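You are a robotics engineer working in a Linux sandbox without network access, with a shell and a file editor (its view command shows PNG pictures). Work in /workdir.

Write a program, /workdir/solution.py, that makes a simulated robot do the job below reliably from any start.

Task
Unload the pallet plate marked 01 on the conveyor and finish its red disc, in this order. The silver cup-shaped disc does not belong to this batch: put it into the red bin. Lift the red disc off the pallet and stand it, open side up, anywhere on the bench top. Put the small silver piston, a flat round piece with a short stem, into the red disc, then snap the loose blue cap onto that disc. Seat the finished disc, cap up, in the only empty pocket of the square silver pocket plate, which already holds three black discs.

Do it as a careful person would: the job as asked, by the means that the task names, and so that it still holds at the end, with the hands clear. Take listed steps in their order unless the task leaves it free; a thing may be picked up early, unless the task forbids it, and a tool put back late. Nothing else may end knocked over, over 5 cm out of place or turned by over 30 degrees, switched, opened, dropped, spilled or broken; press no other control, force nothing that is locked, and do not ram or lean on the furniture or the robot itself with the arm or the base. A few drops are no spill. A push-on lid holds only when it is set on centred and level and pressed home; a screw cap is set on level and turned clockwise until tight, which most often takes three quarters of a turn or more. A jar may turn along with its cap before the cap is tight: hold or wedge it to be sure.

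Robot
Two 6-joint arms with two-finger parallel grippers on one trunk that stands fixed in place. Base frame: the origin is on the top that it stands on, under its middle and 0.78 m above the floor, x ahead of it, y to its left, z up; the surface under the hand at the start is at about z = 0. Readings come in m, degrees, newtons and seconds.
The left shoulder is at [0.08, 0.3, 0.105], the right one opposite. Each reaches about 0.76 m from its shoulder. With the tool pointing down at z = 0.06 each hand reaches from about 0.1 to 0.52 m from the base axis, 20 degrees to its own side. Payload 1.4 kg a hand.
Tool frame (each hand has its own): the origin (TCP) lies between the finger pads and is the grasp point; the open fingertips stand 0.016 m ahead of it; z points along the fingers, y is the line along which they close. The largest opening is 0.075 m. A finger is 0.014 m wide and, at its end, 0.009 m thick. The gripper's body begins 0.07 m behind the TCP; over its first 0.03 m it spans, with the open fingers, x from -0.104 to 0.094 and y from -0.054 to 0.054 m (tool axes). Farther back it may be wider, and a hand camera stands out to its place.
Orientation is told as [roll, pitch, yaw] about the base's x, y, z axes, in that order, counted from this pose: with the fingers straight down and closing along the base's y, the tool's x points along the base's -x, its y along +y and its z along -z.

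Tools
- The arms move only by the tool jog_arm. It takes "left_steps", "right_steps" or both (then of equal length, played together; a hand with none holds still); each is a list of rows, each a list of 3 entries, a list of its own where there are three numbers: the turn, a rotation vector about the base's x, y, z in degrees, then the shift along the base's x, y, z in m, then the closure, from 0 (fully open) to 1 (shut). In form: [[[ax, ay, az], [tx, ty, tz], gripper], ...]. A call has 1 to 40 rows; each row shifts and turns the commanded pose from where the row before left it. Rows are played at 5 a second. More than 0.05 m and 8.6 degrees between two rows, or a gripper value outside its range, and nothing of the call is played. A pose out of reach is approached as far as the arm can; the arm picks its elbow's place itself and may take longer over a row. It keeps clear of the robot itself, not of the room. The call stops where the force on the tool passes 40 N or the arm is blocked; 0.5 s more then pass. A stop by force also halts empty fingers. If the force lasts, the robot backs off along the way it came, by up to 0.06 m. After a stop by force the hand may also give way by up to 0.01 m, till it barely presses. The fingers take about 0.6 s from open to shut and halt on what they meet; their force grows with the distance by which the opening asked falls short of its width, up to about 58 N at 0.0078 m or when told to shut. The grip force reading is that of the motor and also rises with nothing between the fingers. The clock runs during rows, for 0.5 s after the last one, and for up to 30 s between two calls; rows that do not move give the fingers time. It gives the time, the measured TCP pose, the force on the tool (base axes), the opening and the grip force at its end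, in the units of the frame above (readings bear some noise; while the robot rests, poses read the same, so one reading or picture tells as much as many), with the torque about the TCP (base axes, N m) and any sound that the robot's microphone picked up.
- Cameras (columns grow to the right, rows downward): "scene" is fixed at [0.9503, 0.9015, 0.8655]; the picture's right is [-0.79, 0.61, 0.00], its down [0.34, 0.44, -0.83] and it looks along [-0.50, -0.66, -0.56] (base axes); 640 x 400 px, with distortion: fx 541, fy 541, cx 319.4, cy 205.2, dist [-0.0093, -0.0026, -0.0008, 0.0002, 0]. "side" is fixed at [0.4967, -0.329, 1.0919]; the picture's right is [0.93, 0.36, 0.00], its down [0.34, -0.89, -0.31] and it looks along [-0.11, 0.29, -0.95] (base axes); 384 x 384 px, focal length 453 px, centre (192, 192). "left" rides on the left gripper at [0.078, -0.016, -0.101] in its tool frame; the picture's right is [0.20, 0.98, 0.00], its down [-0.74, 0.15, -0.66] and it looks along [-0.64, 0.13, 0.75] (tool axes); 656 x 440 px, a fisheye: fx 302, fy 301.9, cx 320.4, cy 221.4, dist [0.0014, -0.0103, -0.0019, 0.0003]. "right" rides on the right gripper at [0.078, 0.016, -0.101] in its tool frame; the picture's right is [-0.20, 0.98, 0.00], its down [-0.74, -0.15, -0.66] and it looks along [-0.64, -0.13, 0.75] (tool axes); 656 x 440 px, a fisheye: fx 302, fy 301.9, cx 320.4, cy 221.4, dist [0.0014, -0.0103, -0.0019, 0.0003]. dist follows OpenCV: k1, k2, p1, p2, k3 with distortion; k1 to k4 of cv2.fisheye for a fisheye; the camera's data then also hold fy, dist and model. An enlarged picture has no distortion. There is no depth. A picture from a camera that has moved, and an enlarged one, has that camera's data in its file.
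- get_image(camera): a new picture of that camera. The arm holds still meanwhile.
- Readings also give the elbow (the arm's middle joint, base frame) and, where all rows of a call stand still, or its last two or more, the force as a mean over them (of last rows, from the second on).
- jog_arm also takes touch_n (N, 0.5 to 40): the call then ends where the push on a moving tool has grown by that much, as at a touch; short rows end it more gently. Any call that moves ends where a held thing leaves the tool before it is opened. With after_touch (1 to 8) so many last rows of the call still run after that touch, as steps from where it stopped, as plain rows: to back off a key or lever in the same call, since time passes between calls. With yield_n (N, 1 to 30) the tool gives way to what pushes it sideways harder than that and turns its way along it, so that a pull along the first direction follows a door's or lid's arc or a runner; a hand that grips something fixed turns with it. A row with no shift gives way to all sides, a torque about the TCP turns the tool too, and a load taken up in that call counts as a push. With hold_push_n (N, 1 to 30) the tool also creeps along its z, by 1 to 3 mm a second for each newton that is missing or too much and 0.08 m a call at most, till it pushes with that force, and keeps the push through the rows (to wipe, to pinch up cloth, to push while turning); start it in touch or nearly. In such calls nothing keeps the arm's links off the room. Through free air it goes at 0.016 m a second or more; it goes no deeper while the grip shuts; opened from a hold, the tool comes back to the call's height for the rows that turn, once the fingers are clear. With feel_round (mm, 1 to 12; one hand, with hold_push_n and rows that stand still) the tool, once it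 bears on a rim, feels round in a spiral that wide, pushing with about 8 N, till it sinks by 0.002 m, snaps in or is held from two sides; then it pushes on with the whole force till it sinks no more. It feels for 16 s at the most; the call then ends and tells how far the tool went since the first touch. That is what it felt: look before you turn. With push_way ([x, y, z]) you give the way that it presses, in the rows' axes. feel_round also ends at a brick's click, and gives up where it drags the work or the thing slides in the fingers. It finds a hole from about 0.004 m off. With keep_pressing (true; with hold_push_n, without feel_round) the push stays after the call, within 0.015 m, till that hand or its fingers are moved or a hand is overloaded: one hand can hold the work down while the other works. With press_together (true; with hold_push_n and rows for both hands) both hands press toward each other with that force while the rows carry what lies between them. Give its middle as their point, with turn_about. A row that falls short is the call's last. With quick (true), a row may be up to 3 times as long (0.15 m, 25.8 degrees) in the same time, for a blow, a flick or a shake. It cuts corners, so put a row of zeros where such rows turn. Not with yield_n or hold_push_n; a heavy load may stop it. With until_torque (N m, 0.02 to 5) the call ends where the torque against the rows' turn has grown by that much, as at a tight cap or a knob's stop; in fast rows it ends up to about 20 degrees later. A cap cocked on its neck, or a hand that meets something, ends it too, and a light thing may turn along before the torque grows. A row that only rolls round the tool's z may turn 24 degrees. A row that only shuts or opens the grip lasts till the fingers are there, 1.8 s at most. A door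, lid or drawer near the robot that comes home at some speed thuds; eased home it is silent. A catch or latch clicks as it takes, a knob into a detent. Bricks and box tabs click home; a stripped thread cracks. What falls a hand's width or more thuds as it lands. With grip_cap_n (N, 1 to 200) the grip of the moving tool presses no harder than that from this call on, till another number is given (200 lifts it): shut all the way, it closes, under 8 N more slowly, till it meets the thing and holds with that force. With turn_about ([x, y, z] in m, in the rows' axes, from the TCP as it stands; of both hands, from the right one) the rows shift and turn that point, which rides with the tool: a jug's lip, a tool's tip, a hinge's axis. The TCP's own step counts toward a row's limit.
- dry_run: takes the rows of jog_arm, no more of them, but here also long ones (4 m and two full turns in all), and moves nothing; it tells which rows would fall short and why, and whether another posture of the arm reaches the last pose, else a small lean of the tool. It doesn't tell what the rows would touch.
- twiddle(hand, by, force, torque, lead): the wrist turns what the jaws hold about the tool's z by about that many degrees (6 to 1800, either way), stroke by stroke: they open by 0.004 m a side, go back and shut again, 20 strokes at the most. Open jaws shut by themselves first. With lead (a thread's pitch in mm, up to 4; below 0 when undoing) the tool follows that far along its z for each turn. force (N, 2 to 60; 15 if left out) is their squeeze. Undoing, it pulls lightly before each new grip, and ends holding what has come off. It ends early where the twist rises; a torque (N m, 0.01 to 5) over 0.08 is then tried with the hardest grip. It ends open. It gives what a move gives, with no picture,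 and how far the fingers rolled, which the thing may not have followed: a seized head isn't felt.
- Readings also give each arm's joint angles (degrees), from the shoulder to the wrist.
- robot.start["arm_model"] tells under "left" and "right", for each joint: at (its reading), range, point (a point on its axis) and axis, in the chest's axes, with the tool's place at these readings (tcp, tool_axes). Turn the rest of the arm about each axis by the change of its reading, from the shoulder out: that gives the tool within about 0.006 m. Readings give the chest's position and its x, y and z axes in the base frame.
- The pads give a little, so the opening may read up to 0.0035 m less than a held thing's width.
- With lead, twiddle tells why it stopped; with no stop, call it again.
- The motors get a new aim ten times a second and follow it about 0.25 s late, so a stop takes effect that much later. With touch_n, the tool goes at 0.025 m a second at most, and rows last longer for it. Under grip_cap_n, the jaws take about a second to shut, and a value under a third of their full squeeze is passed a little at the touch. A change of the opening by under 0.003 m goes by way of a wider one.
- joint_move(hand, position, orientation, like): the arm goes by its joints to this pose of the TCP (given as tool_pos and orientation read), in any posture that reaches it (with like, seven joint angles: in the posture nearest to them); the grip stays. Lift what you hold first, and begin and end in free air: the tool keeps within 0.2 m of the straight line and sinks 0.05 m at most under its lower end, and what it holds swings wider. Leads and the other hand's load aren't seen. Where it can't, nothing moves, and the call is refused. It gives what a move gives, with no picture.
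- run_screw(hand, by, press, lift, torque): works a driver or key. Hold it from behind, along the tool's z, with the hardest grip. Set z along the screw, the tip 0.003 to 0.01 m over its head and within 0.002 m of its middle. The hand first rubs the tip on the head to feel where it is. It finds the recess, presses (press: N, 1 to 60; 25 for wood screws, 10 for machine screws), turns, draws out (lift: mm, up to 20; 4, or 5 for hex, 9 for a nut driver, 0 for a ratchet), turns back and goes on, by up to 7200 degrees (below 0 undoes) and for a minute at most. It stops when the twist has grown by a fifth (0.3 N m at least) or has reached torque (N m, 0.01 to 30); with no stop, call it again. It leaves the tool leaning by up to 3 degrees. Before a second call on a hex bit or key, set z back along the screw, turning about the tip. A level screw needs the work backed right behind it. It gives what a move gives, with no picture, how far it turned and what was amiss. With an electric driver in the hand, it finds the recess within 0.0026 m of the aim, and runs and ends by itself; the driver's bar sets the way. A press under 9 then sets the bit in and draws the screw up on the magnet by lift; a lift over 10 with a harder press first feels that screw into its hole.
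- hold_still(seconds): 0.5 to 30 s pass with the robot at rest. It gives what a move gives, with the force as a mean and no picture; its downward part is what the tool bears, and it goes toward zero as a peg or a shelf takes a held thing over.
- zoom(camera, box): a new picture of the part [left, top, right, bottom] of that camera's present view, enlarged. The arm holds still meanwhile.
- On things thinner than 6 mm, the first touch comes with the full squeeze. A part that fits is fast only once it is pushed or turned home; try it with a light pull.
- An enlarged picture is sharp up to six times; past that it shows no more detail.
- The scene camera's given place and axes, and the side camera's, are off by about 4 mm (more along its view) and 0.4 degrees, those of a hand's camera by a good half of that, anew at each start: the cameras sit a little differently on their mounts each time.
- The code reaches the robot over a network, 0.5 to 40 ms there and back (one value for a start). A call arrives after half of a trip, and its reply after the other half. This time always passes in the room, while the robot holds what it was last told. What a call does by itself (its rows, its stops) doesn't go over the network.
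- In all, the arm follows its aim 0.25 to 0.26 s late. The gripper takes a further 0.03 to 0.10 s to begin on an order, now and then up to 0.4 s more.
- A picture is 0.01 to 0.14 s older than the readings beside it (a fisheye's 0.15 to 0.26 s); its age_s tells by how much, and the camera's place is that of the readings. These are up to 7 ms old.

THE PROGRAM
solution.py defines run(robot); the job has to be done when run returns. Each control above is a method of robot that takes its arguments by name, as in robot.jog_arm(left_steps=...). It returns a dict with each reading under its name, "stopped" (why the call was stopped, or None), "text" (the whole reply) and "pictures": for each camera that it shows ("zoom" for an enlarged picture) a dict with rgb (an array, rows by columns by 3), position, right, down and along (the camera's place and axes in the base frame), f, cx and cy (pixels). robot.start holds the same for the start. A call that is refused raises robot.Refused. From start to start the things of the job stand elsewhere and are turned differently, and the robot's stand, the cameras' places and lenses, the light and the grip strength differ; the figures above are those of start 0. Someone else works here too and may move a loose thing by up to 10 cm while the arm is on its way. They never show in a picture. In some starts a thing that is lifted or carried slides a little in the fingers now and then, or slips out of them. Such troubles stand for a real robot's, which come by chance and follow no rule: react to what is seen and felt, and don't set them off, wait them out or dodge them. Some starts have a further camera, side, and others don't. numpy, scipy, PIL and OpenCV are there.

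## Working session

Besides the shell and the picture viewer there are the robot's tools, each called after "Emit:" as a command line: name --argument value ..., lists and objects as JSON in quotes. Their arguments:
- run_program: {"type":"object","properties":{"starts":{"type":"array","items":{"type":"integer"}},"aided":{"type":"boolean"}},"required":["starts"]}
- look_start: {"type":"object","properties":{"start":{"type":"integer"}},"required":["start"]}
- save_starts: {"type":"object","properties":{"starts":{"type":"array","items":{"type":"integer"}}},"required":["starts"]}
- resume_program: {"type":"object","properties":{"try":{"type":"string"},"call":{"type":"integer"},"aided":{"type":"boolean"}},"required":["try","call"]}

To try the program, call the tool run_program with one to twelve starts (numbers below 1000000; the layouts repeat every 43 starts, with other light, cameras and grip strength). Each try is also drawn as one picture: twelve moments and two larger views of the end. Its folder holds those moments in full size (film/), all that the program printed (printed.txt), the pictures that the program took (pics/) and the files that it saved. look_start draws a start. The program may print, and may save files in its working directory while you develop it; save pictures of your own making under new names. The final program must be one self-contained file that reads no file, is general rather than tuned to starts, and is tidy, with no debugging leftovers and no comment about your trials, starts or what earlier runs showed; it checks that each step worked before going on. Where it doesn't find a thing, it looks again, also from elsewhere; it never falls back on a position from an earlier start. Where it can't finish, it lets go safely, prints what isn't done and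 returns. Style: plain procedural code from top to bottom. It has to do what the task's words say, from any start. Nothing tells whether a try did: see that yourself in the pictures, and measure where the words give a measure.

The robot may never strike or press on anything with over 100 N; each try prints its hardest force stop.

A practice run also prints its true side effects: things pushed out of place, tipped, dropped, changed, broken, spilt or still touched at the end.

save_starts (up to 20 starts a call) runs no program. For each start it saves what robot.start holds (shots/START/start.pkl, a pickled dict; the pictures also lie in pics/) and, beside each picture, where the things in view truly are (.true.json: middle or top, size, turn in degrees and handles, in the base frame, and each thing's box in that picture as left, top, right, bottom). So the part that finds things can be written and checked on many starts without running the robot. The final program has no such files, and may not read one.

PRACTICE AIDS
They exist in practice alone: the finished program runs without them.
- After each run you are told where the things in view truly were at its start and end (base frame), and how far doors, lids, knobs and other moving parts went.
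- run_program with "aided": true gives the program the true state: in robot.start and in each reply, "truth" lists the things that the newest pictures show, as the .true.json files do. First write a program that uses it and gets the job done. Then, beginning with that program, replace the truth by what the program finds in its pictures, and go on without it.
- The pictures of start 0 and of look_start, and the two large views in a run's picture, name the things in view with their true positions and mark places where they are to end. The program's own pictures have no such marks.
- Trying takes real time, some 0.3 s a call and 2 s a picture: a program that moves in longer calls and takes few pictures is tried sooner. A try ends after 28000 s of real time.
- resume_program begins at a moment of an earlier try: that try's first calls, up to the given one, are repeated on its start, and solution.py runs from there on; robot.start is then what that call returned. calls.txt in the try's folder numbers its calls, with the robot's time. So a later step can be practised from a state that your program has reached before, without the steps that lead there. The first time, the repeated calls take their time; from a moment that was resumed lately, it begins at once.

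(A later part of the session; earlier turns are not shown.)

```bash
cd /workdir && cat src/p2_see.py src/p3_spot.py
```

```text
# ---------------------------------------------------------------- pictures

def project(view, points):
    """Pixels at which a view shows these places."""
    x, y, z = np.moveaxis((points - view.eye) @ view.axes, -1, 0)
    if view.fisheye is None:
        scale = 1 / np.maximum(z, 1e-3)
    else:
        radius = np.hypot(x, y) + 1e-12
        angle = np.arctan2(radius, z)
        scale = angle * np.polyval(view.fisheye, angle * angle) / radius
    return np.stack([x * scale, y * scale], -1) * view.focal + view.centre


def rays(view, pixels):
    """Directions in which a wide view's pixels look."""
    flat = (pixels - view.centre) / view.focal
    radius = np.linalg.norm(flat, axis=-1, keepdims=True)
    angle = radius
    for _ in range(3):
        angle = radius / np.polyval(view.fisheye, angle * angle)
    return np.concatenate([unit(flat) * np.sin(angle), np.cos(angle)], -1) @ view.axes.T


def look_up(image, pixels):
    """The image's values at the nearest pixels; those outside get the border's."""
    index = np.clip(np.rint(pixels).astype(int), 0, [image.shape[1] - 1, image.shape[0] - 1])
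    return image[index[..., 1], index[..., 0]]


def channels(rgb, blur):
    """Brightness, redness and blueness on a log scale, so that steps do not depend on the light."""
    log = np.log(cv2.GaussianBlur(rgb.astype(np.float32), (0, 0), blur) + 12)
    return np.dstack([log.mean(2), log[..., 0] - log[..., 1], log[..., 2] - log[..., 1]])


def slopes_of(rgb, blur):
    image = channels(rgb, blur)
    return np.stack([cv2.Sobel(image, -1, 1, 0), cv2.Sobel(image, -1, 0, 1)], 2) / 4


def hide(view, points):
    """Mark what lies behind the hull of these places as not to be used."""
    hull = cv2.convexHull(np.clip(project(view, points), -3000, 3000).astype(np.int32))
    cv2.fillConvexPoly(view.usable, hull, 0)


def drum(foot, axis, radius, low, high):
    """Points on the two rims of a cylinder, whose sizes are in mm."""
    first, second = across(axis)
    angles = np.linspace(0, 2 * np.pi, 24)[:, None]
    ring = radius * (np.cos(angles) * first + np.sin(angles) * second)
    return foot + MM * np.vstack([ring + low * axis, ring + high * axis])


def hide_held(job, view):
    held, shape = job.held, SHAPES[job.held.name]
    foot, axis = view.tool_pos + view.tool_axes @ held.foot, view.tool_axes @ held.axis
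    hide(view, drum(foot, axis, shape.radius + 1, 0, 8 if held.name == "piston" else shape.height))


def redness(view, foot, radii, heights, angles):
    """How red a view shows places round an upright axis: radii and heights in mm, angles from the far side."""
    beyond = bearing(foot - view.eye)
    points = [foot + MM * (r * heading(beyond + angle) + z * UP) for r in radii for z in heights for angle in angles]
    return np.median(look_up(channels(view.rgb, 1.5)[..., 1], project(view, np.array(points))))


def shows_base(view, foot, axis, height):
    """Whether the end of a disc that its axis points to is its base: a plain face, with no bore and no blue cap."""
    image = channels(view.rgb, 1.5)
    inner, rim, edge = (look_up(image, project(view, drum(foot, axis, radius, level, level)))
                        for radius, level in ((13.5, height), (17, height), (20, height - 2)))
    return np.percentile(np.abs(inner - rim).max(1), 70) < 0.15 and np.percentile(edge[:, 2] - edge[:, 1], 75) < 0.2


def shows_empty(view, floor):
    """Whether a pocket's floor looks like the plate round it."""
    image = channels(view.rgb, 1.5)
    inner, outer = (project(view, drum(floor, UP, radius, level, level)) for radius, level in ((10, 3), (26, 7)))
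    inner, outer = (np.median(look_up(image, pixels[np.argsort(look_up(view.usable, pixels), kind="stable")[-20:]]), 0)
                    for pixels in (inner, outer))
    say('   empty', (inner - outer).astype(float).round(2).tolist())
    return inner[0] - outer[0] > -0.8 and np.abs(inner - outer)[1:].max() < 0.3


def camera_pose(picture):
    axes = Rotation.from_matrix(np.array([picture["right"], picture["down"], picture["along"]]).T)
    return np.array(picture["position"]), axes.as_matrix()


def place_view(job, view):
    """Set a view's camera and hand to where they were, by the latest joint offsets."""
    view.eye, view.axes = corrected(job, view.hand, view.joints, *view.read)
    mount_pos, mount_axes = job.mount[view.hand]
    view.tool_axes = view.axes @ mount_axes.T
    view.tool_pos = view.eye - view.tool_axes @ mount_pos
    return view


def make_view(job, hand, picture):
    view = SimpleNamespace(
        hand=hand, rgb=picture["rgb"], joints=joint_angles(job, hand), read=camera_pose(picture),
        focal=np.array([picture["f"], picture.get("fy", picture["f"])]), centre=np.array([picture["cx"], picture["cy"]]),
        fisheye=np.r_[1, picture["dist"]][::-1] if picture.get("model") == "fisheye" else None)
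    place_view(job, view)
    view.usable = np.pad(np.ones(np.subtract(view.rgb.shape[:2], 6), np.uint8), 3)
    if view.fisheye is not None:
        rows, columns = np.indices(view.usable.shape)
        view.usable[np.hypot(columns - view.centre[0], rows - view.centre[1]) > LENS_ANGLE * view.focal[0]] = 0
    half = opening(job, hand) / MM / 2
    for side in (1, -1):
        for pair in zip(FINGER_COVER, FINGER_COVER[1:]):
            corners = [[x, side * (half + y), z] for z, front, back, thick in pair for x in (front, back) for y in (-1, thick)]
            hide(view, view.tool_pos + MM * np.array(corners) @ view.tool_axes.T)
    hide(view, view.tool_pos + MM * np.array([[x, y, -68] for x in (-106, 0) for y in range(-50, 51, 20)]) @ view.tool_axes.T)
    return view


def wide_view(job, hand):
    view = make_view(job, hand, job.robot.get_image(camera=hand)["pictures"][hand])
    if job.held and job.held.hand == hand:
        hide_held(job, view)
    view.slopes = slopes_of(view.rgb, 1.1)
    view.bare = bare_bench(view)
    view.colour = channels(view.rgb, 1.0)
    view.colour -= np.median(view.colour[(view.bare if view.bare.any() else view.usable) > 0], 0)
    job.views.append(view)
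    return view


def close_view(job, hand, middle, radius):
    """An enlarged picture of the ball of this radius round middle; None where the camera does not see it."""
    lens = job.lens[hand]
    pos, axes = pose(job, hand)
    lens.eye, lens.axes = pos + axes @ job.mount[hand][0], axes @ job.mount[hand][1]
    pixel, size = project(lens, middle), np.array(lens.rgb.shape[1::-1])
    if not look_up(np.pad(np.ones(size[::-1] - 8), 4), pixel):
        return None
    half = np.clip(radius * lens.focal[0] / np.linalg.norm(middle - lens.eye), 45, 150)
    pixel = np.clip(pixel, half, size - half)
    box = [int(edge) for edge in np.r_[pixel - half, pixel + half]]
    return make_view(job, hand, job.robot.zoom(camera=hand, box=box)["pictures"]["zoom"])


def bare_bench(view):
    """Which pixels of a wide view show empty bench: those of large smooth patches."""
    edges = np.linalg.norm(view.slopes, axis=(2, 3)) > 0.05
    count, specks, stats, _ = cv2.connectedComponentsWithStats(edges.astype(np.uint8))
    edges &= (stats[:, cv2.CC_STAT_AREA] > 25)[specks]
    smooth = cv2.erode((~edges & (view.usable > 0)).astype(np.uint8), np.ones((5, 5)))
    count, patches = cv2.connectedComponents(smooth, connectivity=4)
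    near = CELLS[apart(CELLS, view.eye) < 2 * view.eye[2]]
    areas = np.bincount(look_up(patches, project(view, near)), minlength=count) * CELL ** 2
    areas[0] = 0
    return cv2.dilate((areas >= max(1e-3, min(0.03, areas.max())))[patches].astype(np.uint8), np.ones((7, 7))) & view.usable


# ------------------------------------------------------------ round things

def round_shape(radius, height, level, arcs, sides=()):
    """Edge points of a turned part, in mm from the middle of its foot, which stands at level (m).

    An arc is (radius, height, from, to, rounding, step), its angles counted from the side that
    faces the camera; a side is (radius, from, to, step). step is how the picture's channels
    change across that edge, going outward.
    """
    rows = [(r, z, np.radians(angle), 0, rounding, *step) for r, z, first, last, rounding, step in arcs
            for angle in np.linspace(first, last, max(4, int((last - first) * r / 80)))]
    rows += [(r, z, 0, side, 0, *step) for r, low, high, step in sides
             for side in (1, -1) for z in np.arange(low, high, 1.5)]
    return SimpleNamespace(radius=radius, height=height, level=level, edges=np.array(rows))


def plain_cylinder(height):
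    return round_shape(20, height, 0, [(19, 1, -80, 80, 1, ANY), (19, height - 1, 100, 260, 1, ANY), (19.6, height - 0.4, -70, 70, 0, ANY)],
                       [(19.95, 3, height - 2, ANY)])


ANY, RED, BLUE, DARK, LIGHT = (0, 0, 0), (0, -1, 0), (0, 0.7, -0.7), (1, 0, 0), (-1, 0, 0)
RED_FOOT, RED_WALL = (19, 1, -80, 80, 1, RED), (19.95, 3, 23, RED)
CAP_TOP = [(19, 28, 100, 260, 1, BLUE), (19.95, 25.1, -70, 70, 0, BLUE)]
RED_TOP = [(19, 24, 100, 260, 1, RED), (16, 24, -70, 70, -1, DARK)]
SILVER_TOP = [(19, 24, 95, 265, 1, ANY), (16, 24, -70, 70, -1, ANY)]
SHAPES = {
    "red disc": round_shape(20, 25, 0, [RED_FOOT] + RED_TOP, [RED_WALL]),
    "red disc on the pallet": round_shape(20, 25, PALLET_SEAT, RED_TOP, [(19.95, 7, 23, RED)]),
    "finished disc": round_shape(20, 29, 0, [RED_FOOT] + CAP_TOP, [RED_WALL]),
    "seated disc": round_shape(20, 29, POCKET_FLOOR, CAP_TOP, [(19.95, 10, 23, RED)]),
    "covered disc": round_shape(20, 29, 0, [RED_FOOT], [(19.95, 3, 20, RED)]),
    "silver disc": plain_cylinder(25),
    "tipped silver disc": plain_cylinder(25),
    "tipped red disc": plain_cylinder(25),
    "tipped finished disc": plain_cylinder(29),
    "silver disc on the pallet": round_shape(20, 25, PALLET_SEAT, SILVER_TOP + [(22, 4, -80, 80, 0, ANY)], [(19.95, 7, 23, ANY)]),
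    "cap": round_shape(20, 8, 0, [(19.95, 4.2, -80, 80, 0, BLUE), (19, 7, 100, 260, 1, BLUE)]),
    "piston": round_shape(15, 16, 0, [(13.75, 3.1, -90, 90, 1, DARK), (14.45, 3.8, -70, 70, 0, LIGHT),
                                      (13.45, 5.1, 110, 250, 1, ANY)], [(3.7, 8, 15, ANY)]),
    "pocket": round_shape(22, 7, POCKET_FLOOR, [(21.5, 6, -180, 176, 0, ANY)]),
}


def outline(view, edges, foot, axis):
    """Pixels of a shape's edge points, and their outward normals, for one foot or for many."""
    radius, height, angle, side, rounding = edges[:, :5].T[..., None]
    foot = foot[..., None, :]
    toward = view.eye - foot - ((view.eye - foot) @ axis)[..., None] * axis
    angle = angle + side * np.arccos(np.minimum(1, MM * radius / np.linalg.norm(toward, axis=-1, keepdims=True)))
    toward = unit(toward)
    sideways = np.cross(axis, toward)
    cos, sin = np.cos(angle), np.sin(angle)
    points = foot + MM * (height * axis + radius * (cos * toward + sin * sideways))
    tangents = np.where(side, side * axis, cos * sideways - sin * toward)
    points += MM * rounding * unit(np.cross(tangents, view.eye - points))
    pixels = project(view, points)
    return pixels, unit(project(view, points + 1e-4 * tangents) - pixels)[..., ::-1] * [-1, 1]


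def response(steps, wanted):
    """How strongly steps in the channels go the way that is wanted; any way counts where none is."""
    return np.where(wanted.any(-1), (steps * wanted).sum(-1), np.linalg.norm(steps, axis=-1))


def scan(view, slopes, edges, feet, axis):
    """How well a shape's outline lies on the picture's edges, for each of many places."""
    scores = []
    for some in np.array_split(feet, len(feet) // 2000 + 1):
        pixels, normals = outline(view, edges, some, axis)
        slope, normals = look_up(slopes, pixels), normals[..., None]
        over = response(slope[..., 0, :] * normals[..., 0, :] + slope[..., 1, :] * normals[..., 1, :], edges[:, 5:])
        along = np.linalg.norm(slope[..., 0, :] * normals[..., 1, :] - slope[..., 1, :] * normals[..., 0, :], axis=-1)
        worth = over / (np.abs(over) + 0.05) - 0.6 * along / (along + 0.05)
        scores.append((worth * look_up(view.usable, pixels)).mean(1))
    return np.concatenate(scores)


def rough_foot(view, shape, guess, axis, reach, depth):
    """The place near guess at which the shape's outline best meets the picture's edges."""
    sight = guess + MM * shape.edges[0, 1] * axis - view.eye
    scale = pixels_per_mm(view, guess)
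    step = max(0.7, reach / 20)
    offsets = np.arange(-reach, reach + step, step)
    offsets = np.array([(a, b) for a in offsets for b in offsets if np.hypot(a, b) <= reach]) @ across(unit(sight)) * MM
    feet = np.vstack([guess + (sight + offsets) * stretch - sight for stretch in np.arange(1 - depth, 1.001 + depth, 0.03)])
    slopes = slopes_of(view.rgb, max(0.9, 0.8 * step * scale)) * max(1, 0.9 * step * scale)
    return feet[scan(view, slopes, shape.edges[::2], feet, axis).argmax()]


def pixels_per_mm(view, place):
    spans = project(view, place + MM * np.array(across(unit(place - view.eye)))) - project(view, place)
    return np.sqrt(abs(np.linalg.det(spans)))


def locate(view, name, guess, axis=UP, reach=12, depth=0.06, give=4.0):
    """Fit a shape to an enlarged view, starting within reach (mm) of guess and about give degrees of axis.

    It returns the foot, the axis, and as fit the share of the outline that lies on edges.
    """
    shape = SHAPES[name]
    guess = rough_foot(view, shape, guess, axis, reach, depth)
    scale = pixels_per_mm(view, guess)
    image, leans = channels(view.rgb, max(0.6, 0.12 * scale)), np.radians(across(axis))
    state = np.r_[guess / MM, 0, 0]
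    step = max(0.25, 0.05 * scale)
    width = max(2, round(0.2 * scale / step))

    def draw(state):
        return outline(view, shape.edges, state[:3] * MM, unit(axis + state[3:] @ leans))

    for span in (1.5, 1.0, 0.7, 0.5):
        pixels, normals = draw(state)
        count = int(max(span * scale, 1.5) / step) + width
        offsets = np.arange(-count, count + 1) * step
        lines = pixels[:, None] + offsets[:, None] * normals[:, None]
        profiles = np.mean([cv2.remap(image, (lines + aside * scale * normals[:, None, ::-1] * [1, -1]).astype(np.float32),
                                      None, cv2.INTER_LINEAR) for aside in (-0.3, 0, 0.3)], 0)
        steps = response(profiles[:, 2 * width:] - profiles[:, :-2 * width], shape.edges[:, None, 5:])
        best, strength, shown = steps.argmax(1), steps.max(1), look_up(view.usable, pixels) > 0
        good = shown & (best > 0) & (best < steps.shape[1] - 1) & (strength > 0.03)
        if good.sum() < 12:
            return SimpleNamespace(foot=guess, axis=axis, fit=0.0)
        found = pixels + offsets[best + width, None] * normals
        weights = np.sqrt(strength[good] / (strength[good] + 0.05))
        solution = least_squares(
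            lambda x: np.r_[((draw(x)[0] - found) * normals).sum(1)[good] * weights / scale, 0.3 * x[3:] / give],
            state, loss="soft_l1" if span > 1.2 else "cauchy", f_scale=span / 3, x_scale=[1, 1, 1, give, give], max_nfev=15)
        state = solution.x
    close = np.abs(solution.fun[:-2] / weights) < max(0.3, 0.6 / scale)
    return SimpleNamespace(foot=state[:3] * MM, axis=unit(axis + state[3:] @ leans),
                           fit=close.sum() / max(shown.sum(), 0.6 * len(shown)))


def calibrate(job, view, sighting, height, axis_noise):
    """Refine the arm's joint offsets by a thing known to stand upright at this height, and move the sighting along."""
    hand = view.hand
    seen_foot, seen_axis = (sighting.foot - view.eye) @ view.axes, sighting.axis @ view.axes
    points, hinges = forward(job, hand, view.joints + job.offset[hand])[2:]
    slopes = np.radians(np.vstack([np.cross(hinges, UP).T[:2], np.cross(hinges, sighting.foot - points).T[2:]]))
    doubt = job.doubt[hand] + np.diag((0.15 * OFFSET_SPREAD) ** 2)
    noise = np.diag([np.radians(axis_noise), np.radians(axis_noise), 0.006 * np.linalg.norm(seen_foot)]) ** 2
    gain = doubt @ slopes.T @ np.linalg.inv(slopes @ doubt @ slopes.T + noise)
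    job.offset[hand][TURNING_JOINTS] -= gain @ np.r_[sighting.axis[:2], sighting.foot[2] - height]
    job.doubt[hand] = doubt - gain @ slopes @ doubt
    for earlier in job.views + [view]:
        place_view(job, earlier)
    sighting.foot, sighting.axis = view.eye + view.axes @ seen_foot, view.axes @ seen_axis


# ------------------------------------------- first sightings in a wide view

def ring(radius, count=24):
    return radius * np.array([heading(yaw) for yaw in np.arange(count) * 360 / count])


def on_level(view, wanted, height, reach=0.6):
    """Where every other one of the wanted pixels meets the level at this height."""
    looks = rays(view, 2 * np.argwhere((wanted & (view.usable > 0))[::2, ::2])[:, ::-1])
    drop = view.eye[2] - height
    looks = looks[looks[:, 2] < -abs(drop) / reach]
    return view.eye - looks * drop / looks[:, 2:]


def peaks(places, scores, least):
    """The best few places that lie apart, each after its score."""
    found, scores = [], scores.copy()
    while len(found) < 3 and len(scores) and scores.max() > least:
        found.append((scores.max(), places[scores.argmax()]))
        scores[apart(places, found[-1][1]) < 0.04] = -1
    return found


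def coloured_places(view, wanted, shape, height):
    """Feet of the coloured patches whose size puts them near this height."""
    count, patches, stats, middles = cv2.connectedComponentsWithStats((wanted & (view.usable > 0)).astype(np.uint8))
    found = []
    for (_, _, wide, tall, area), middle in zip(stats[1:], middles[1:]):
        look = rays(view, middle)
        if area < 120 or area < 0.45 * wide * tall or look[2] > -0.1:
            continue
        angle = np.arccos(look @ view.axes[:, 2])
        face = np.pi * shape.radius ** 2 * -look[2] + 1.6 * shape.radius * shape.height * np.hypot(*look[:2])
        distance = MM * view.focal[0] * np.sqrt(face / (area * np.sinc(angle / np.pi)))
        foot = view.eye + distance * look - MM * shape.height / 2 * UP
        if abs(foot[2] - height) < 0.02 + 0.08 * distance and distance < 0.65:
            found.append((1 - abs(foot[2] - height) / 0.05, foot))
        elif height == 0 and 0.7 < (view.eye[2] - foot[2]) / view.eye[2] < 1.45 and view.eye[2] < -0.55 * look[2]:
            found.append((0.0, (view.eye - look * (view.eye[2] - MM * shape.height / 2) / look[2]) * FLAT))
    return found


def grey_places(view, radius, height):
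    """Feet of small round things without colour that stand mostly clear on the bench."""
    middles = on_level(view, (view.bare == 0) & (np.abs(view.colour[..., 1:]).max(2) < 0.25), MM * height)
    clear = look_up(view.bare, project(view, middles[:, None] + ring(MM * (1.2 * radius + 9)))).mean(1)
    filled = 1 - look_up(view.bare, project(view, middles[:, None] + ring(MM * 0.6 * radius, 8))).mean(1)
    shades = look_up(view.colour, project(view, middles[:, None] + ring(MM * 0.7 * radius, 8)))
    likely = (clear > 0.35) & (filled > 0.7) & (np.median(shades[..., 0], 1) > -0.8) & (np.abs(shades[..., 1:]).max((1, 2)) < 0.35)
    rim = round_shape(radius, 0, 0, [(radius, 0, -180, 172, 0, ANY)]).edges[::2]
    scores = scan(view, view.slopes, rim, middles[likely], UP) + 0.3 * clear[likely]
    return peaks(middles[likely] * FLAT, scores, 0.5)


def pocket_places(view):
    """Floors of the round pockets that make a square with three dark discs."""
    dark = cv2.blur(((view.colour[..., 0] < -0.9) | (view.colour[..., 2] - view.colour[..., 1] > 0.7)).astype(np.float32), (11, 11))
    rims = on_level(view, (dark < 0.3) & (np.abs(view.colour[..., 1]) < 0.25)
                    & (ndimage.minimum_filter(view.bare, 45) == 0), PLATE_TOP)
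    beside = look_up(dark, project(view, rims[:, None] + ring(POCKET_PITCH) + 0.012 * UP))
    opposite = look_up(dark, project(view, rims[:, None] + ring(POCKET_PITCH * 2 ** 0.5) + 0.012 * UP))
    square = np.minimum(opposite, np.minimum(np.roll(beside, 3, 1), np.roll(beside, -3, 1))).max(1)
    likely = (square > 0.4) & (beside.mean(1) < 0.45)
    floors = rims[likely] * FLAT + POCKET_FLOOR * UP
    return peaks(floors, scan(view, view.slopes, SHAPES["pocket"].edges[::4], floors, UP) + 0.2 * square[likely], 0.5)


def bin_places(view):
    """Middles of the bin's floor that make its silhouette cover a brick-red patch."""
    brick = (view.colour[..., 1] > 0.3) & (np.abs(view.colour[..., 2] + 0.14) < 0.17) & (view.usable > 0)
    count, patches, stats, middles = cv2.connectedComponentsWithStats(
        cv2.morphologyEx(brick.astype(np.uint8), cv2.MORPH_CLOSE, np.ones((5, 5))))
    corners = np.array([[x, y, z] for x, z in BIN_PROFILE for y in (-BIN_HALF_WIDTH, 0, BIN_HALF_WIDTH)])
    usable, found = view.usable[::2, ::2] > 0, []
    for label in np.flatnonzero(stats[1:, cv2.CC_STAT_AREA] > 900) + 1:
        look, patch = rays(view, middles[label]), patches[::2, ::2] == label
        if look[2] > -0.3:
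            continue

        def misfit(state):
            hull = project(view, state * FLAT + corners @ rotation(UP * state[2] * 10).T) / 2
            cover = np.zeros(patch.shape, np.uint8)
            cv2.fillConvexPoly(cover, cv2.convexHull(np.clip(8 * hull, -9999, 9999).astype(np.int32)), 1, shift=3)
            cover = (cover > 0) & usable
            return -(cover & patch).sum() / (cover | patch).sum()

        start = (view.eye - look * (view.eye[2] - 0.025) / look[2]) * FLAT
        starts = [start + UP * yaw / 10 for yaw in np.arange(6) * np.pi / 3]
        best = min((minimize(misfit, state, method="Nelder-Mead", options=dict(
            initial_simplex=state + 0.025 * np.eye(4)[:, 1:], xatol=1e-3, fatol=5e-3)) for state in starts), key=lambda fit: fit.fun)
        if best.fun < -0.6:
            found.append((-best.fun, best.x * FLAT))
    return found


def silver_places(view, red):
    """Feet of grey cups that stand one seat's pitch from the red disc on its pallet."""
    feet = red + np.vstack([ring(SEAT_PITCH + more, 400) for more in (-0.002, 0, 0.002)])
    return peaks(feet, scan(view, view.slopes, SHAPES["silver disc on the pallet"].edges, feet, UP), 0.1)


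def places(job, view, name):
    """Where a wide view seems to show the thing, as (score, foot), the likeliest first."""
    shape = SHAPES.get(name)
    if name == "bin":
        found = bin_places(view)
    elif name == "pocket":
        found = pocket_places(view)
    elif name == "piston":
        found = grey_places(view, 14.5, 3)
    elif name == "silver disc":
        found = grey_places(view, 22, 12)
    elif name == "silver disc on the pallet":
        found = silver_places(view, job.places["red disc on the pallet"])
    elif name == "cap":
        found = coloured_places(view, view.colour[..., 2] - view.colour[..., 1] > 0.3, shape, 0)
    else:
        wanted = (view.colour[..., 1] > 0.5) & (view.colour[..., 2] > 0.03)
        if name in ("covered disc", "finished disc"):
            blue = cv2.dilate((view.colour[..., 2] - view.colour[..., 1] > 0.3).astype(np.uint8), np.ones((3, 3))) > 0
            wanted = ndimage.binary_propagation(wanted, mask=wanted | blue)
        found = coloured_places(view, wanted, shape, shape.level)
    return sorted(found, key=lambda entry: -entry[0])
```

```bash
cd /workdir && cat src/p4_plan.py src/p5_find.py
```

```text
# ---------------------------------------------------------------- planning

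def hand_points(width):
    """Points on the outside of a hand that is open this wide, in its tool frame; those of the fingers come first."""
    half = width / MM / 2
    points = [(x, side * (half + y), z) for z, front, thick in FINGER_CUTS for side in (1, -1)
              for x, y in ((7, thick), (7, 0), ((front + 7) / 2, thick), (front, 4))]
    points += [(x, side * (max(wide, half + 31) if wide > 50 else wide), z) for x, z, wide in BODY_CUTS for side in (-1, 0, 1)]
    return MM * np.array(points)


def room_map(job, cleared=()):
    """For each cell of the bench, its distance from what is not known to be bare; cleared lists (place, radius) to leave out."""
    bare = np.zeros(CELLS.shape[:2], bool)
    for view in job.views:
        pixels, slant = project(view, CELLS), apart(CELLS, view.eye) / view.eye[2]
        bare[(look_up(view.usable, pixels) > 0) & (slant < 1)] = False
        bare |= (look_up(view.bare, pixels) > 0) & (slant < 2.2)
    for place, radius in cleared:
        bare |= apart(CELLS, place) < radius
    return CELL * (ndimage.distance_transform_edt(bare) - ndimage.distance_transform_edt(~bare))


def room_at(room, points):
    return look_up(room, (points - CELLS[0, 0])[..., 1::-1] / CELL)


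def headroom(job, points):
    """Least distance of these points from the conveyor, the pallet, the arms' columns and the mast."""
    least = apart(points, STILL).min() - 0.05
    for hand in HANDS:
        least = min(least, np.maximum(apart(points, arm_base(job, hand)) - 0.04, points[:, 2] - 0.15).min())
    if job.pallet:
        local = (points - job.pallet.origin) @ job.pallet.axes
        for low, high in CONVEYOR_BOXES:
            beyond = np.maximum(low - local, local - high)
            least = min(least, (np.linalg.norm(beyond.clip(0), axis=1) + beyond.max(1).clip(None, 0)).min())
    return least


def tcp_over(foot, axes, tips):
    """The TCP that puts the grip point on the upright through foot, the lowest fingertip corner so high over it."""
    lowest = 0.016 * axes[2, 2] - 0.007 * abs(axes[2, 0])
    return foot - axes @ GRIP_POINT * FLAT + (tips - lowest) * UP


def facing(axes):
    """The level direction in which a hand faces."""
    return unit(np.cross(axes[:, 1], UP))


def tilt_of(axes):
    return np.degrees(np.arcsin(axes[:, 2] @ facing(axes)))


def hover_over(foot, axes):
    """Where a hand waits, and from where its camera sees the place well, before it goes in."""
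    if foot[2] > HOVER:
        return tcp_over(foot, axes, 0.045) - 0.06 * facing(axes)
    back = 0.002 * max(0, tilt_of(axes) - 25)
    return tcp_over(foot, axes, 0) * FLAT - back * facing(axes) + HOVER * UP


def risk(job, room, foot, axes, grip):
    """How near a hand that holds a thing at foot, or its line of sight, comes to anything else: 0 when well clear, 1 at a touch."""
    def nearness(distance):
        return max(0, 1 - distance / 0.015) ** 2

    def clearance(points, clutter):
        return np.maximum(room_at(room, points), points[:, 2] - clutter).min()

    outside = hand_points(grip.opening) @ axes.T
    pos, hover = tcp_over(foot, axes, grip.tips), hover_over(foot, axes)
    if foot[2] > HOVER:
        return nearness(headroom(job, hover + outside))
    points = pos + outside
    sight_line = np.linspace(foot, pos + 0.03 * UP + axes @ (job.mount["left"][0] * [1, 0, 1]), 12)[2:8]
    return (nearness(clearance(points, LOW_CLUTTER)) + 0.1 * nearness(clearance(points, TALL_CLUTTER))
            + nearness(points[8 * len(FINGER_CUTS):, 2].min())
            + nearness(headroom(job, np.vstack([points, points + 0.02 * UP, points + 0.04 * UP, hover + outside])))
            + min(1, nearness(clearance(sight_line, LOW_CLUTTER / 2))) / 2 + min(2, nearness(headroom(job, sight_line))))


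def reachable(job, hand, foot, axes, grip):
    return all(inverse(job, hand, pos, axes)[1] > 2 for pos in (tcp_over(foot, axes, grip.tips + 0.02), hover_over(foot, axes)))


def stances(job, room, hand, foot, tilt, grip):
    """The ways in which a hand at this tilt can face a place, as (cost, axes)."""
    arm = foot - arm_base(job, hand)
    options = [(twist, tool_axes(bearing(arm) + twist, tilt)) for twist in range(-105, 106, 15)]
    return [(risk(job, room, foot, axes, grip) + 0.003 * abs(twist) + 0.2 * apart(arm, STILL), axes)
            for twist, axes in options if reachable(job, hand, foot, axes, grip)]


def cheapest(job, foot, options):
    """The best of these stances, as (cost, axes), given those that have failed at this place before."""
    failed = [axes for place, axes in job.bumps if apart(place, foot) < 0.02]
    return min(((cost + sum(2 * np.exp(-(np.linalg.norm(axes - other) / 0.4) ** 2) for other in failed), axes)
                for cost, axes in options), key=lambda option: option[0])


def within_reach(job, hand, foot, axes, grip):
    """Ask the robot whether the hand gets to a place without meeting the robot itself."""
    make_way(job, hand)
    hover = hover_over(foot, axes), axes
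    rows = route_rows(job, hand, *hover, 0.12) + swing_rows(job, hand, tcp_over(foot, axes, grip.tips), axes, 0.12, hover)
    return "meet" not in job.robot.dry_run(**{hand + "_steps": [[np.degrees(turn).tolist(), by.tolist(), 0.0] for turn, by in rows]})["text"]


def choose(job, hands, stops, grip, tilts=ALL_TILTS, favourite=None):
    """The hand, and its axes at each (foot, radius) of stops, that takes a thing at the first and tips it in at the next at the least risk."""
    room, feet = room_map(job, stops), [foot for foot, _ in stops]
    table = {(hand, tilt): [stances(job, room, hand, foot, tilt + i * grip.tipping, grip) for i, foot in enumerate(feet)]
             for hand in hands for tilt in tilts}
    for _ in range(25):
        plans = []
        for (hand, tilt), options in table.items():
            if all(options):
                costs, axes = zip(*(cheapest(job, foot, some) for foot, some in zip(feet, options)))
                plans.append(SimpleNamespace(hand=hand, tilt=tilt, axes=axes, risk=costs[0], cost=sum(costs) + 0.006 * abs(tilt - 15)))
        if not plans:
            return None
        plan = min(plans, key=lambda plan: plan.cost - 0.15 * (plan.hand == favourite))
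        blocked = [(foot, axes) for foot, axes in zip(feet, plan.axes) if not within_reach(job, plan.hand, foot, axes, grip)]
        say('plan', plan.hand, plan.tilt, [round(bearing(facing(a)) - bearing(f - arm_base(job, plan.hand))) for a, (f, _) in zip(plan.axes, stops)], plan.cost, plan.risk, 'BLOCKED' if blocked else '')
        if not blocked:
            return plan
        job.bumps += blocked
    return None


def choose_turn(job, name):
    """How to take a tipped disc so that tilting the hand, from plan.tilt to plan.end, turns it toward upright."""
    foot, axis = job.places[name], job.tipped[name]
    lying, room, plans = abs(axis[2]) < 0.5, room_map(job, [(foot, CLEARED[name])]), []
    for hand in HANDS:
        straight = bearing(foot - arm_base(job, hand))
        for yaw in (bearing(axis), bearing(-axis)) if lying else straight + np.arange(-90, 91, 30):
            for tilt in range(-25, 46, 10):
                axes, way = tool_axes(yaw, tilt), np.sign(axis @ heading(yaw) if lying else 10 - tilt)
                end = np.clip(tilt + 90 * way, -25, 45)
                if abs(end - tilt) >= (50 if lying else 70) and reachable(job, hand, foot, axes, DISC_GRIP):
                    cost = risk(job, room, foot, axes, DISC_GRIP) + 0.3 * (1 - heading(yaw) @ heading(straight)) + 2 * strain(job, hand, foot)
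                    plans.append(SimpleNamespace(hand=hand, tilt=tilt, end=end, axes=[axes], risk=cost, cost=cost - 0.01 * abs(end - tilt)))
    return next((plan for plan in sorted(plans, key=lambda plan: plan.cost)[:6]
                 if within_reach(job, plan.hand, foot, plan.axes[0], DISC_GRIP)), None)


def strain(job, hand, place):
    """How far a place is outside the ring in which a hand works well with its fingers nearly upright."""
    distance = apart(place, arm_base(job, hand))
    return np.maximum(distance - 0.4, 0.24 - distance).clip(0)


def work_spot(job, hand, tilt, partners):
    """A free place on the bench from which one hand also gets to each of partners, and how this hand faces it."""
    room = room_map(job)
    spots = CELLS[(np.abs(CELLS[..., 0] - 0.3) < 0.14) & (np.abs(CELLS[..., 1]) < 0.45)][::7]
    costs = 15 * (0.08 - room_at(room, spots)).clip(0) + 0.7 * apart(spots, [0.28, 0, 0])
    for name in partners:
        if name in job.places:
            costs += 4 * np.min([strain(job, who, spots) + strain(job, who, job.places[name]) for who in HANDS], 0)
    options = []
    for _ in range(16):
        spot, cost = spots[costs.argmin()], costs.min()
        costs[apart(spots, spot) < 0.03] = np.inf
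        if room_at(room, spot) > 0.04:
            options += [(cost + more, spot, axes) for more, axes in stances(job, room, hand, spot, tilt, DISC_GRIP)]
    return min(options, key=lambda option: option[0])[1:] if options else (None, None)


# ------------------------------------------------------------------ finding

def measure(job, hand, name, guess, reach=12, depth=0.06):
    """The foot of a thing that stands upright near guess, from an enlarged picture; None where it does not."""
    shape = SHAPES[name]
    view = close_view(job, hand, guess + MM * shape.height / 2 * UP, MM * (shape.radius + reach + 12))
    return view and measure_in(job, view, name, guess, reach, depth)


def measure_in(job, view, name, guess, reach=12, depth=0.06):
    shape = SHAPES[name]
    if job.held and job.held.hand == view.hand:
        hide_held(job, view)
    sighting = locate(view, name, guess, reach=reach, depth=depth, give=1 if name == "pocket" else 4)
    sight_line = sighting.foot - view.eye
    if 0.4 < sighting.fit < 0.9 and name != "pocket":
        slope = np.clip((shape.level - sighting.foot[2]) / apart(sight_line, STILL), -0.12, 0.12)
        again = locate(view, name, sighting.foot, unit(UP + slope * unit(sight_line * FLAT)), reach=4, depth=0.03)
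        sighting = max(sighting, again, key=lambda one: one.fit)
    show(view, name, sighting, guess)
    if not plausible(job, view, name, sighting):
        return None
    if name == "pocket":
        # Its soft rim tells its distance poorly, so its known height counts too: the more, the steeper the view.
        look = unit(sight_line)
        sighting.foot += look * look[2] * (shape.level - sighting.foot[2]) / (look[2] ** 2 + 0.25)
    else:
        calibrate(job, view, sighting, shape.level, 4.0 if name in ("piston", "covered disc") else 0.7 if sighting.fit > 0.9 else 2.0)
    job.places[name], job.close = sighting.foot, view
    job.tipped.pop(name, None)
    say('     ->', sighting.foot, 'offset', job.offset[view.hand].round(1).tolist())
    return sighting.foot


def plausible(job, view, name, sighting):
    """Whether a fit is good, upright, at the right height, and not that of a thing with a like outline."""
    shape, sight_line = SHAPES[name], sighting.foot - view.eye
    height = view.eye[2] + sight_line @ sighting.axis - shape.level
    if sighting.fit < LEAST_FIT.get(name, 0.72) or lean(sighting.axis) > 9 or abs(height) > 0.009 + 0.035 * np.linalg.norm(sight_line):
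        return False
    if name == "cap":
        return abs(height) < 0.015
    if name == "pocket":
        return shows_empty(view, sighting.foot)
    if name == "seated disc":
        low, high = (redness(view, sighting.foot, [20], [level], range(150, 211, 10)) for level in (1.5, 14))
        say('   seated', low, high, height * 1e3, lean(sighting.axis))
        return lean(sighting.axis) < 4.5 and (low < 0.6 * high or height < 0.003)
    if name == "red disc":
        return not shows_base(view, sighting.foot, sighting.axis, shape.height)
    if name == "silver disc on the pallet":
        return abs(apart(sighting.foot, job.places["red disc on the pallet"]) - SEAT_PITCH) < 0.01
    return True


def measure_tipped(job, hand, name, guess):
    """The place under the middle of a disc that lies on its side or its open end; its axis goes into job.tipped."""
    shape = SHAPES["tipped " + name]
    view = close_view(job, hand, guess + 0.017 * UP, 0.048)
    if not view:
        return None
    fits = []
    for axis in [UP] + [heading(bearing(view.eye - guess) + turn) for turn in range(-75, 76, 30)]:
        fit = locate(view, "tipped " + name, guess + 0.017 * UP - MM * shape.height / 2 * axis, axis, reach=14, depth=0.09, give=15)
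        fit.middle = fit.foot + MM * shape.height / 2 * fit.axis
        if abs(lean(fit.axis) - lean(axis)) < 8 and abs(fit.middle[2] - 0.017) < 0.016:
            fits.append(fit)
    best = max(fits, key=lambda fit: fit.fit, default=None)
    if not best or best.fit < 0.65:
        return None
    show(view, "tipped " + name, best, guess, name)
    reversed_end = shows_base(view, best.foot, best.axis, shape.height)
    say('   face', reversed_end, lean(best.axis))
    if lean(best.axis) < 45 and (not reversed_end or name == "silver disc"):
        return measure_in(job, view, name, best.foot, reach=4, depth=0.03)
    job.tipped[name] = -best.axis if reversed_end else best.axis
    job.places[name] = best.middle * FLAT
    return job.places[name]


def confirm(job, view, name, near=None):
    """Measure what the wide view just taken seems to show, if so asked only near a place; tells whether it is the thing."""
    seen = places(job, view, name)
    if near is not None:
        seen = sorted(((score - 2 * apart(place, near), place) for score, place in seen if apart(place, near) < 0.16),
                      key=lambda entry: -entry[0])
    say('confirm', view.hand, name, near, [(round(float(s), 2), (1e3 * p).round().tolist()) for s, p in seen])
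    if name == "bin":
        job.places.update((name, place) for _, place in seen[:1])
        return bool(seen)
    for place, reach in [(place, 8) for _, place in seen[:2]] + [(near, 24)] * (near is not None):
        if measure(job, view.hand, name, place, reach, depth=0.12) is not None:
            return True
        if "tipped " + name in SHAPES and not job.held and measure_tipped(job, view.hand, name, place) is not None:
            return True
    return False


def search(job, names, least=0):
    """Sweep both hand cameras over the bench, at least so many times, until they have shown all these things."""
    for hand in HANDS:
        back_out(job, hand)
        set_opening(job, hand, 0)
    for name in names:
        job.places.pop(name, None)
    for count, (*bearings, tilt) in enumerate(SWEEPS, 1):
        play(job, {hand: route_rows(job, hand, *station(job, hand, yaw, tilt=tilt)) for hand, yaw in zip(HANDS, bearings)})
        for hand in HANDS:
            view = wide_view(job, hand)
            for name in names:
                if name not in job.places:
                    confirm(job, view, name)
        if count >= least and all(name in job.places for name in names):
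            return True
    return False


def sight(job, hand, name, axes):
    """Hover over a thing's last place, take a fresh look round, and measure the thing; it is forgotten if it is not near."""
    guess = job.places.pop(name)
    if guess[2] > HOVER:
        arm = guess - arm_base(job, hand)
        travel(job, hand, *station(job, hand, bearing(arm), min(0.44, apart(arm, STILL) - 0.1), 0.29, 43))
    else:
        travel(job, hand, hover_over(guess, axes), axes)
    view = wide_view(job, hand)
    if name == "silver disc on the pallet":
        confirm(job, view, "red disc on the pallet", job.places["red disc on the pallet"])
    found = confirm(job, view, name, guess)
    if not found:
        job.bumps.append((guess, axes))
    return found


def find(job, name, grip, hands=HANDS, onward=(), tilts=ALL_TILTS):
    """Find and measure a thing, upright, with the hand that suits it best; returns that hand's plan, or None."""
    radius, looked = CLEARED.get(name, 0.03), None
    for _ in range(8):
        if name not in job.places and not search(job, [name]):
            return None
        if name in job.tipped:
            if not turn_over(job, name):
                return None
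            looked = None
            continue
        plan = choose(job, hands, [(job.places[name], radius + 0.015 * (looked is None)), *onward], grip, tilts, looked or job.busy)
        if not plan or plan.hand == looked:
            return plan
        looked = plan.hand if sight(job, plan.hand, name, plan.axes[0]) else None
    return None


def find_pallet(job):
    """Measure both discs on the pallet; they also tell where the pallet and the conveyor are in the way."""
    plan = find(job, "red disc on the pallet", DISC_GRIP)
    if not plan or not confirm(job, job.views[-1], "silver disc on the pallet"):
        return False
    red, silver = job.places["red disc on the pallet"], job.places["silver disc on the pallet"]
    left = unit((red - silver) * FLAT) * np.sign(red[1] - silver[1])
    job.pallet = SimpleNamespace(origin=(red + silver) / 2 * FLAT, axes=np.c_[np.cross(left, UP), left, UP])
    return True
```

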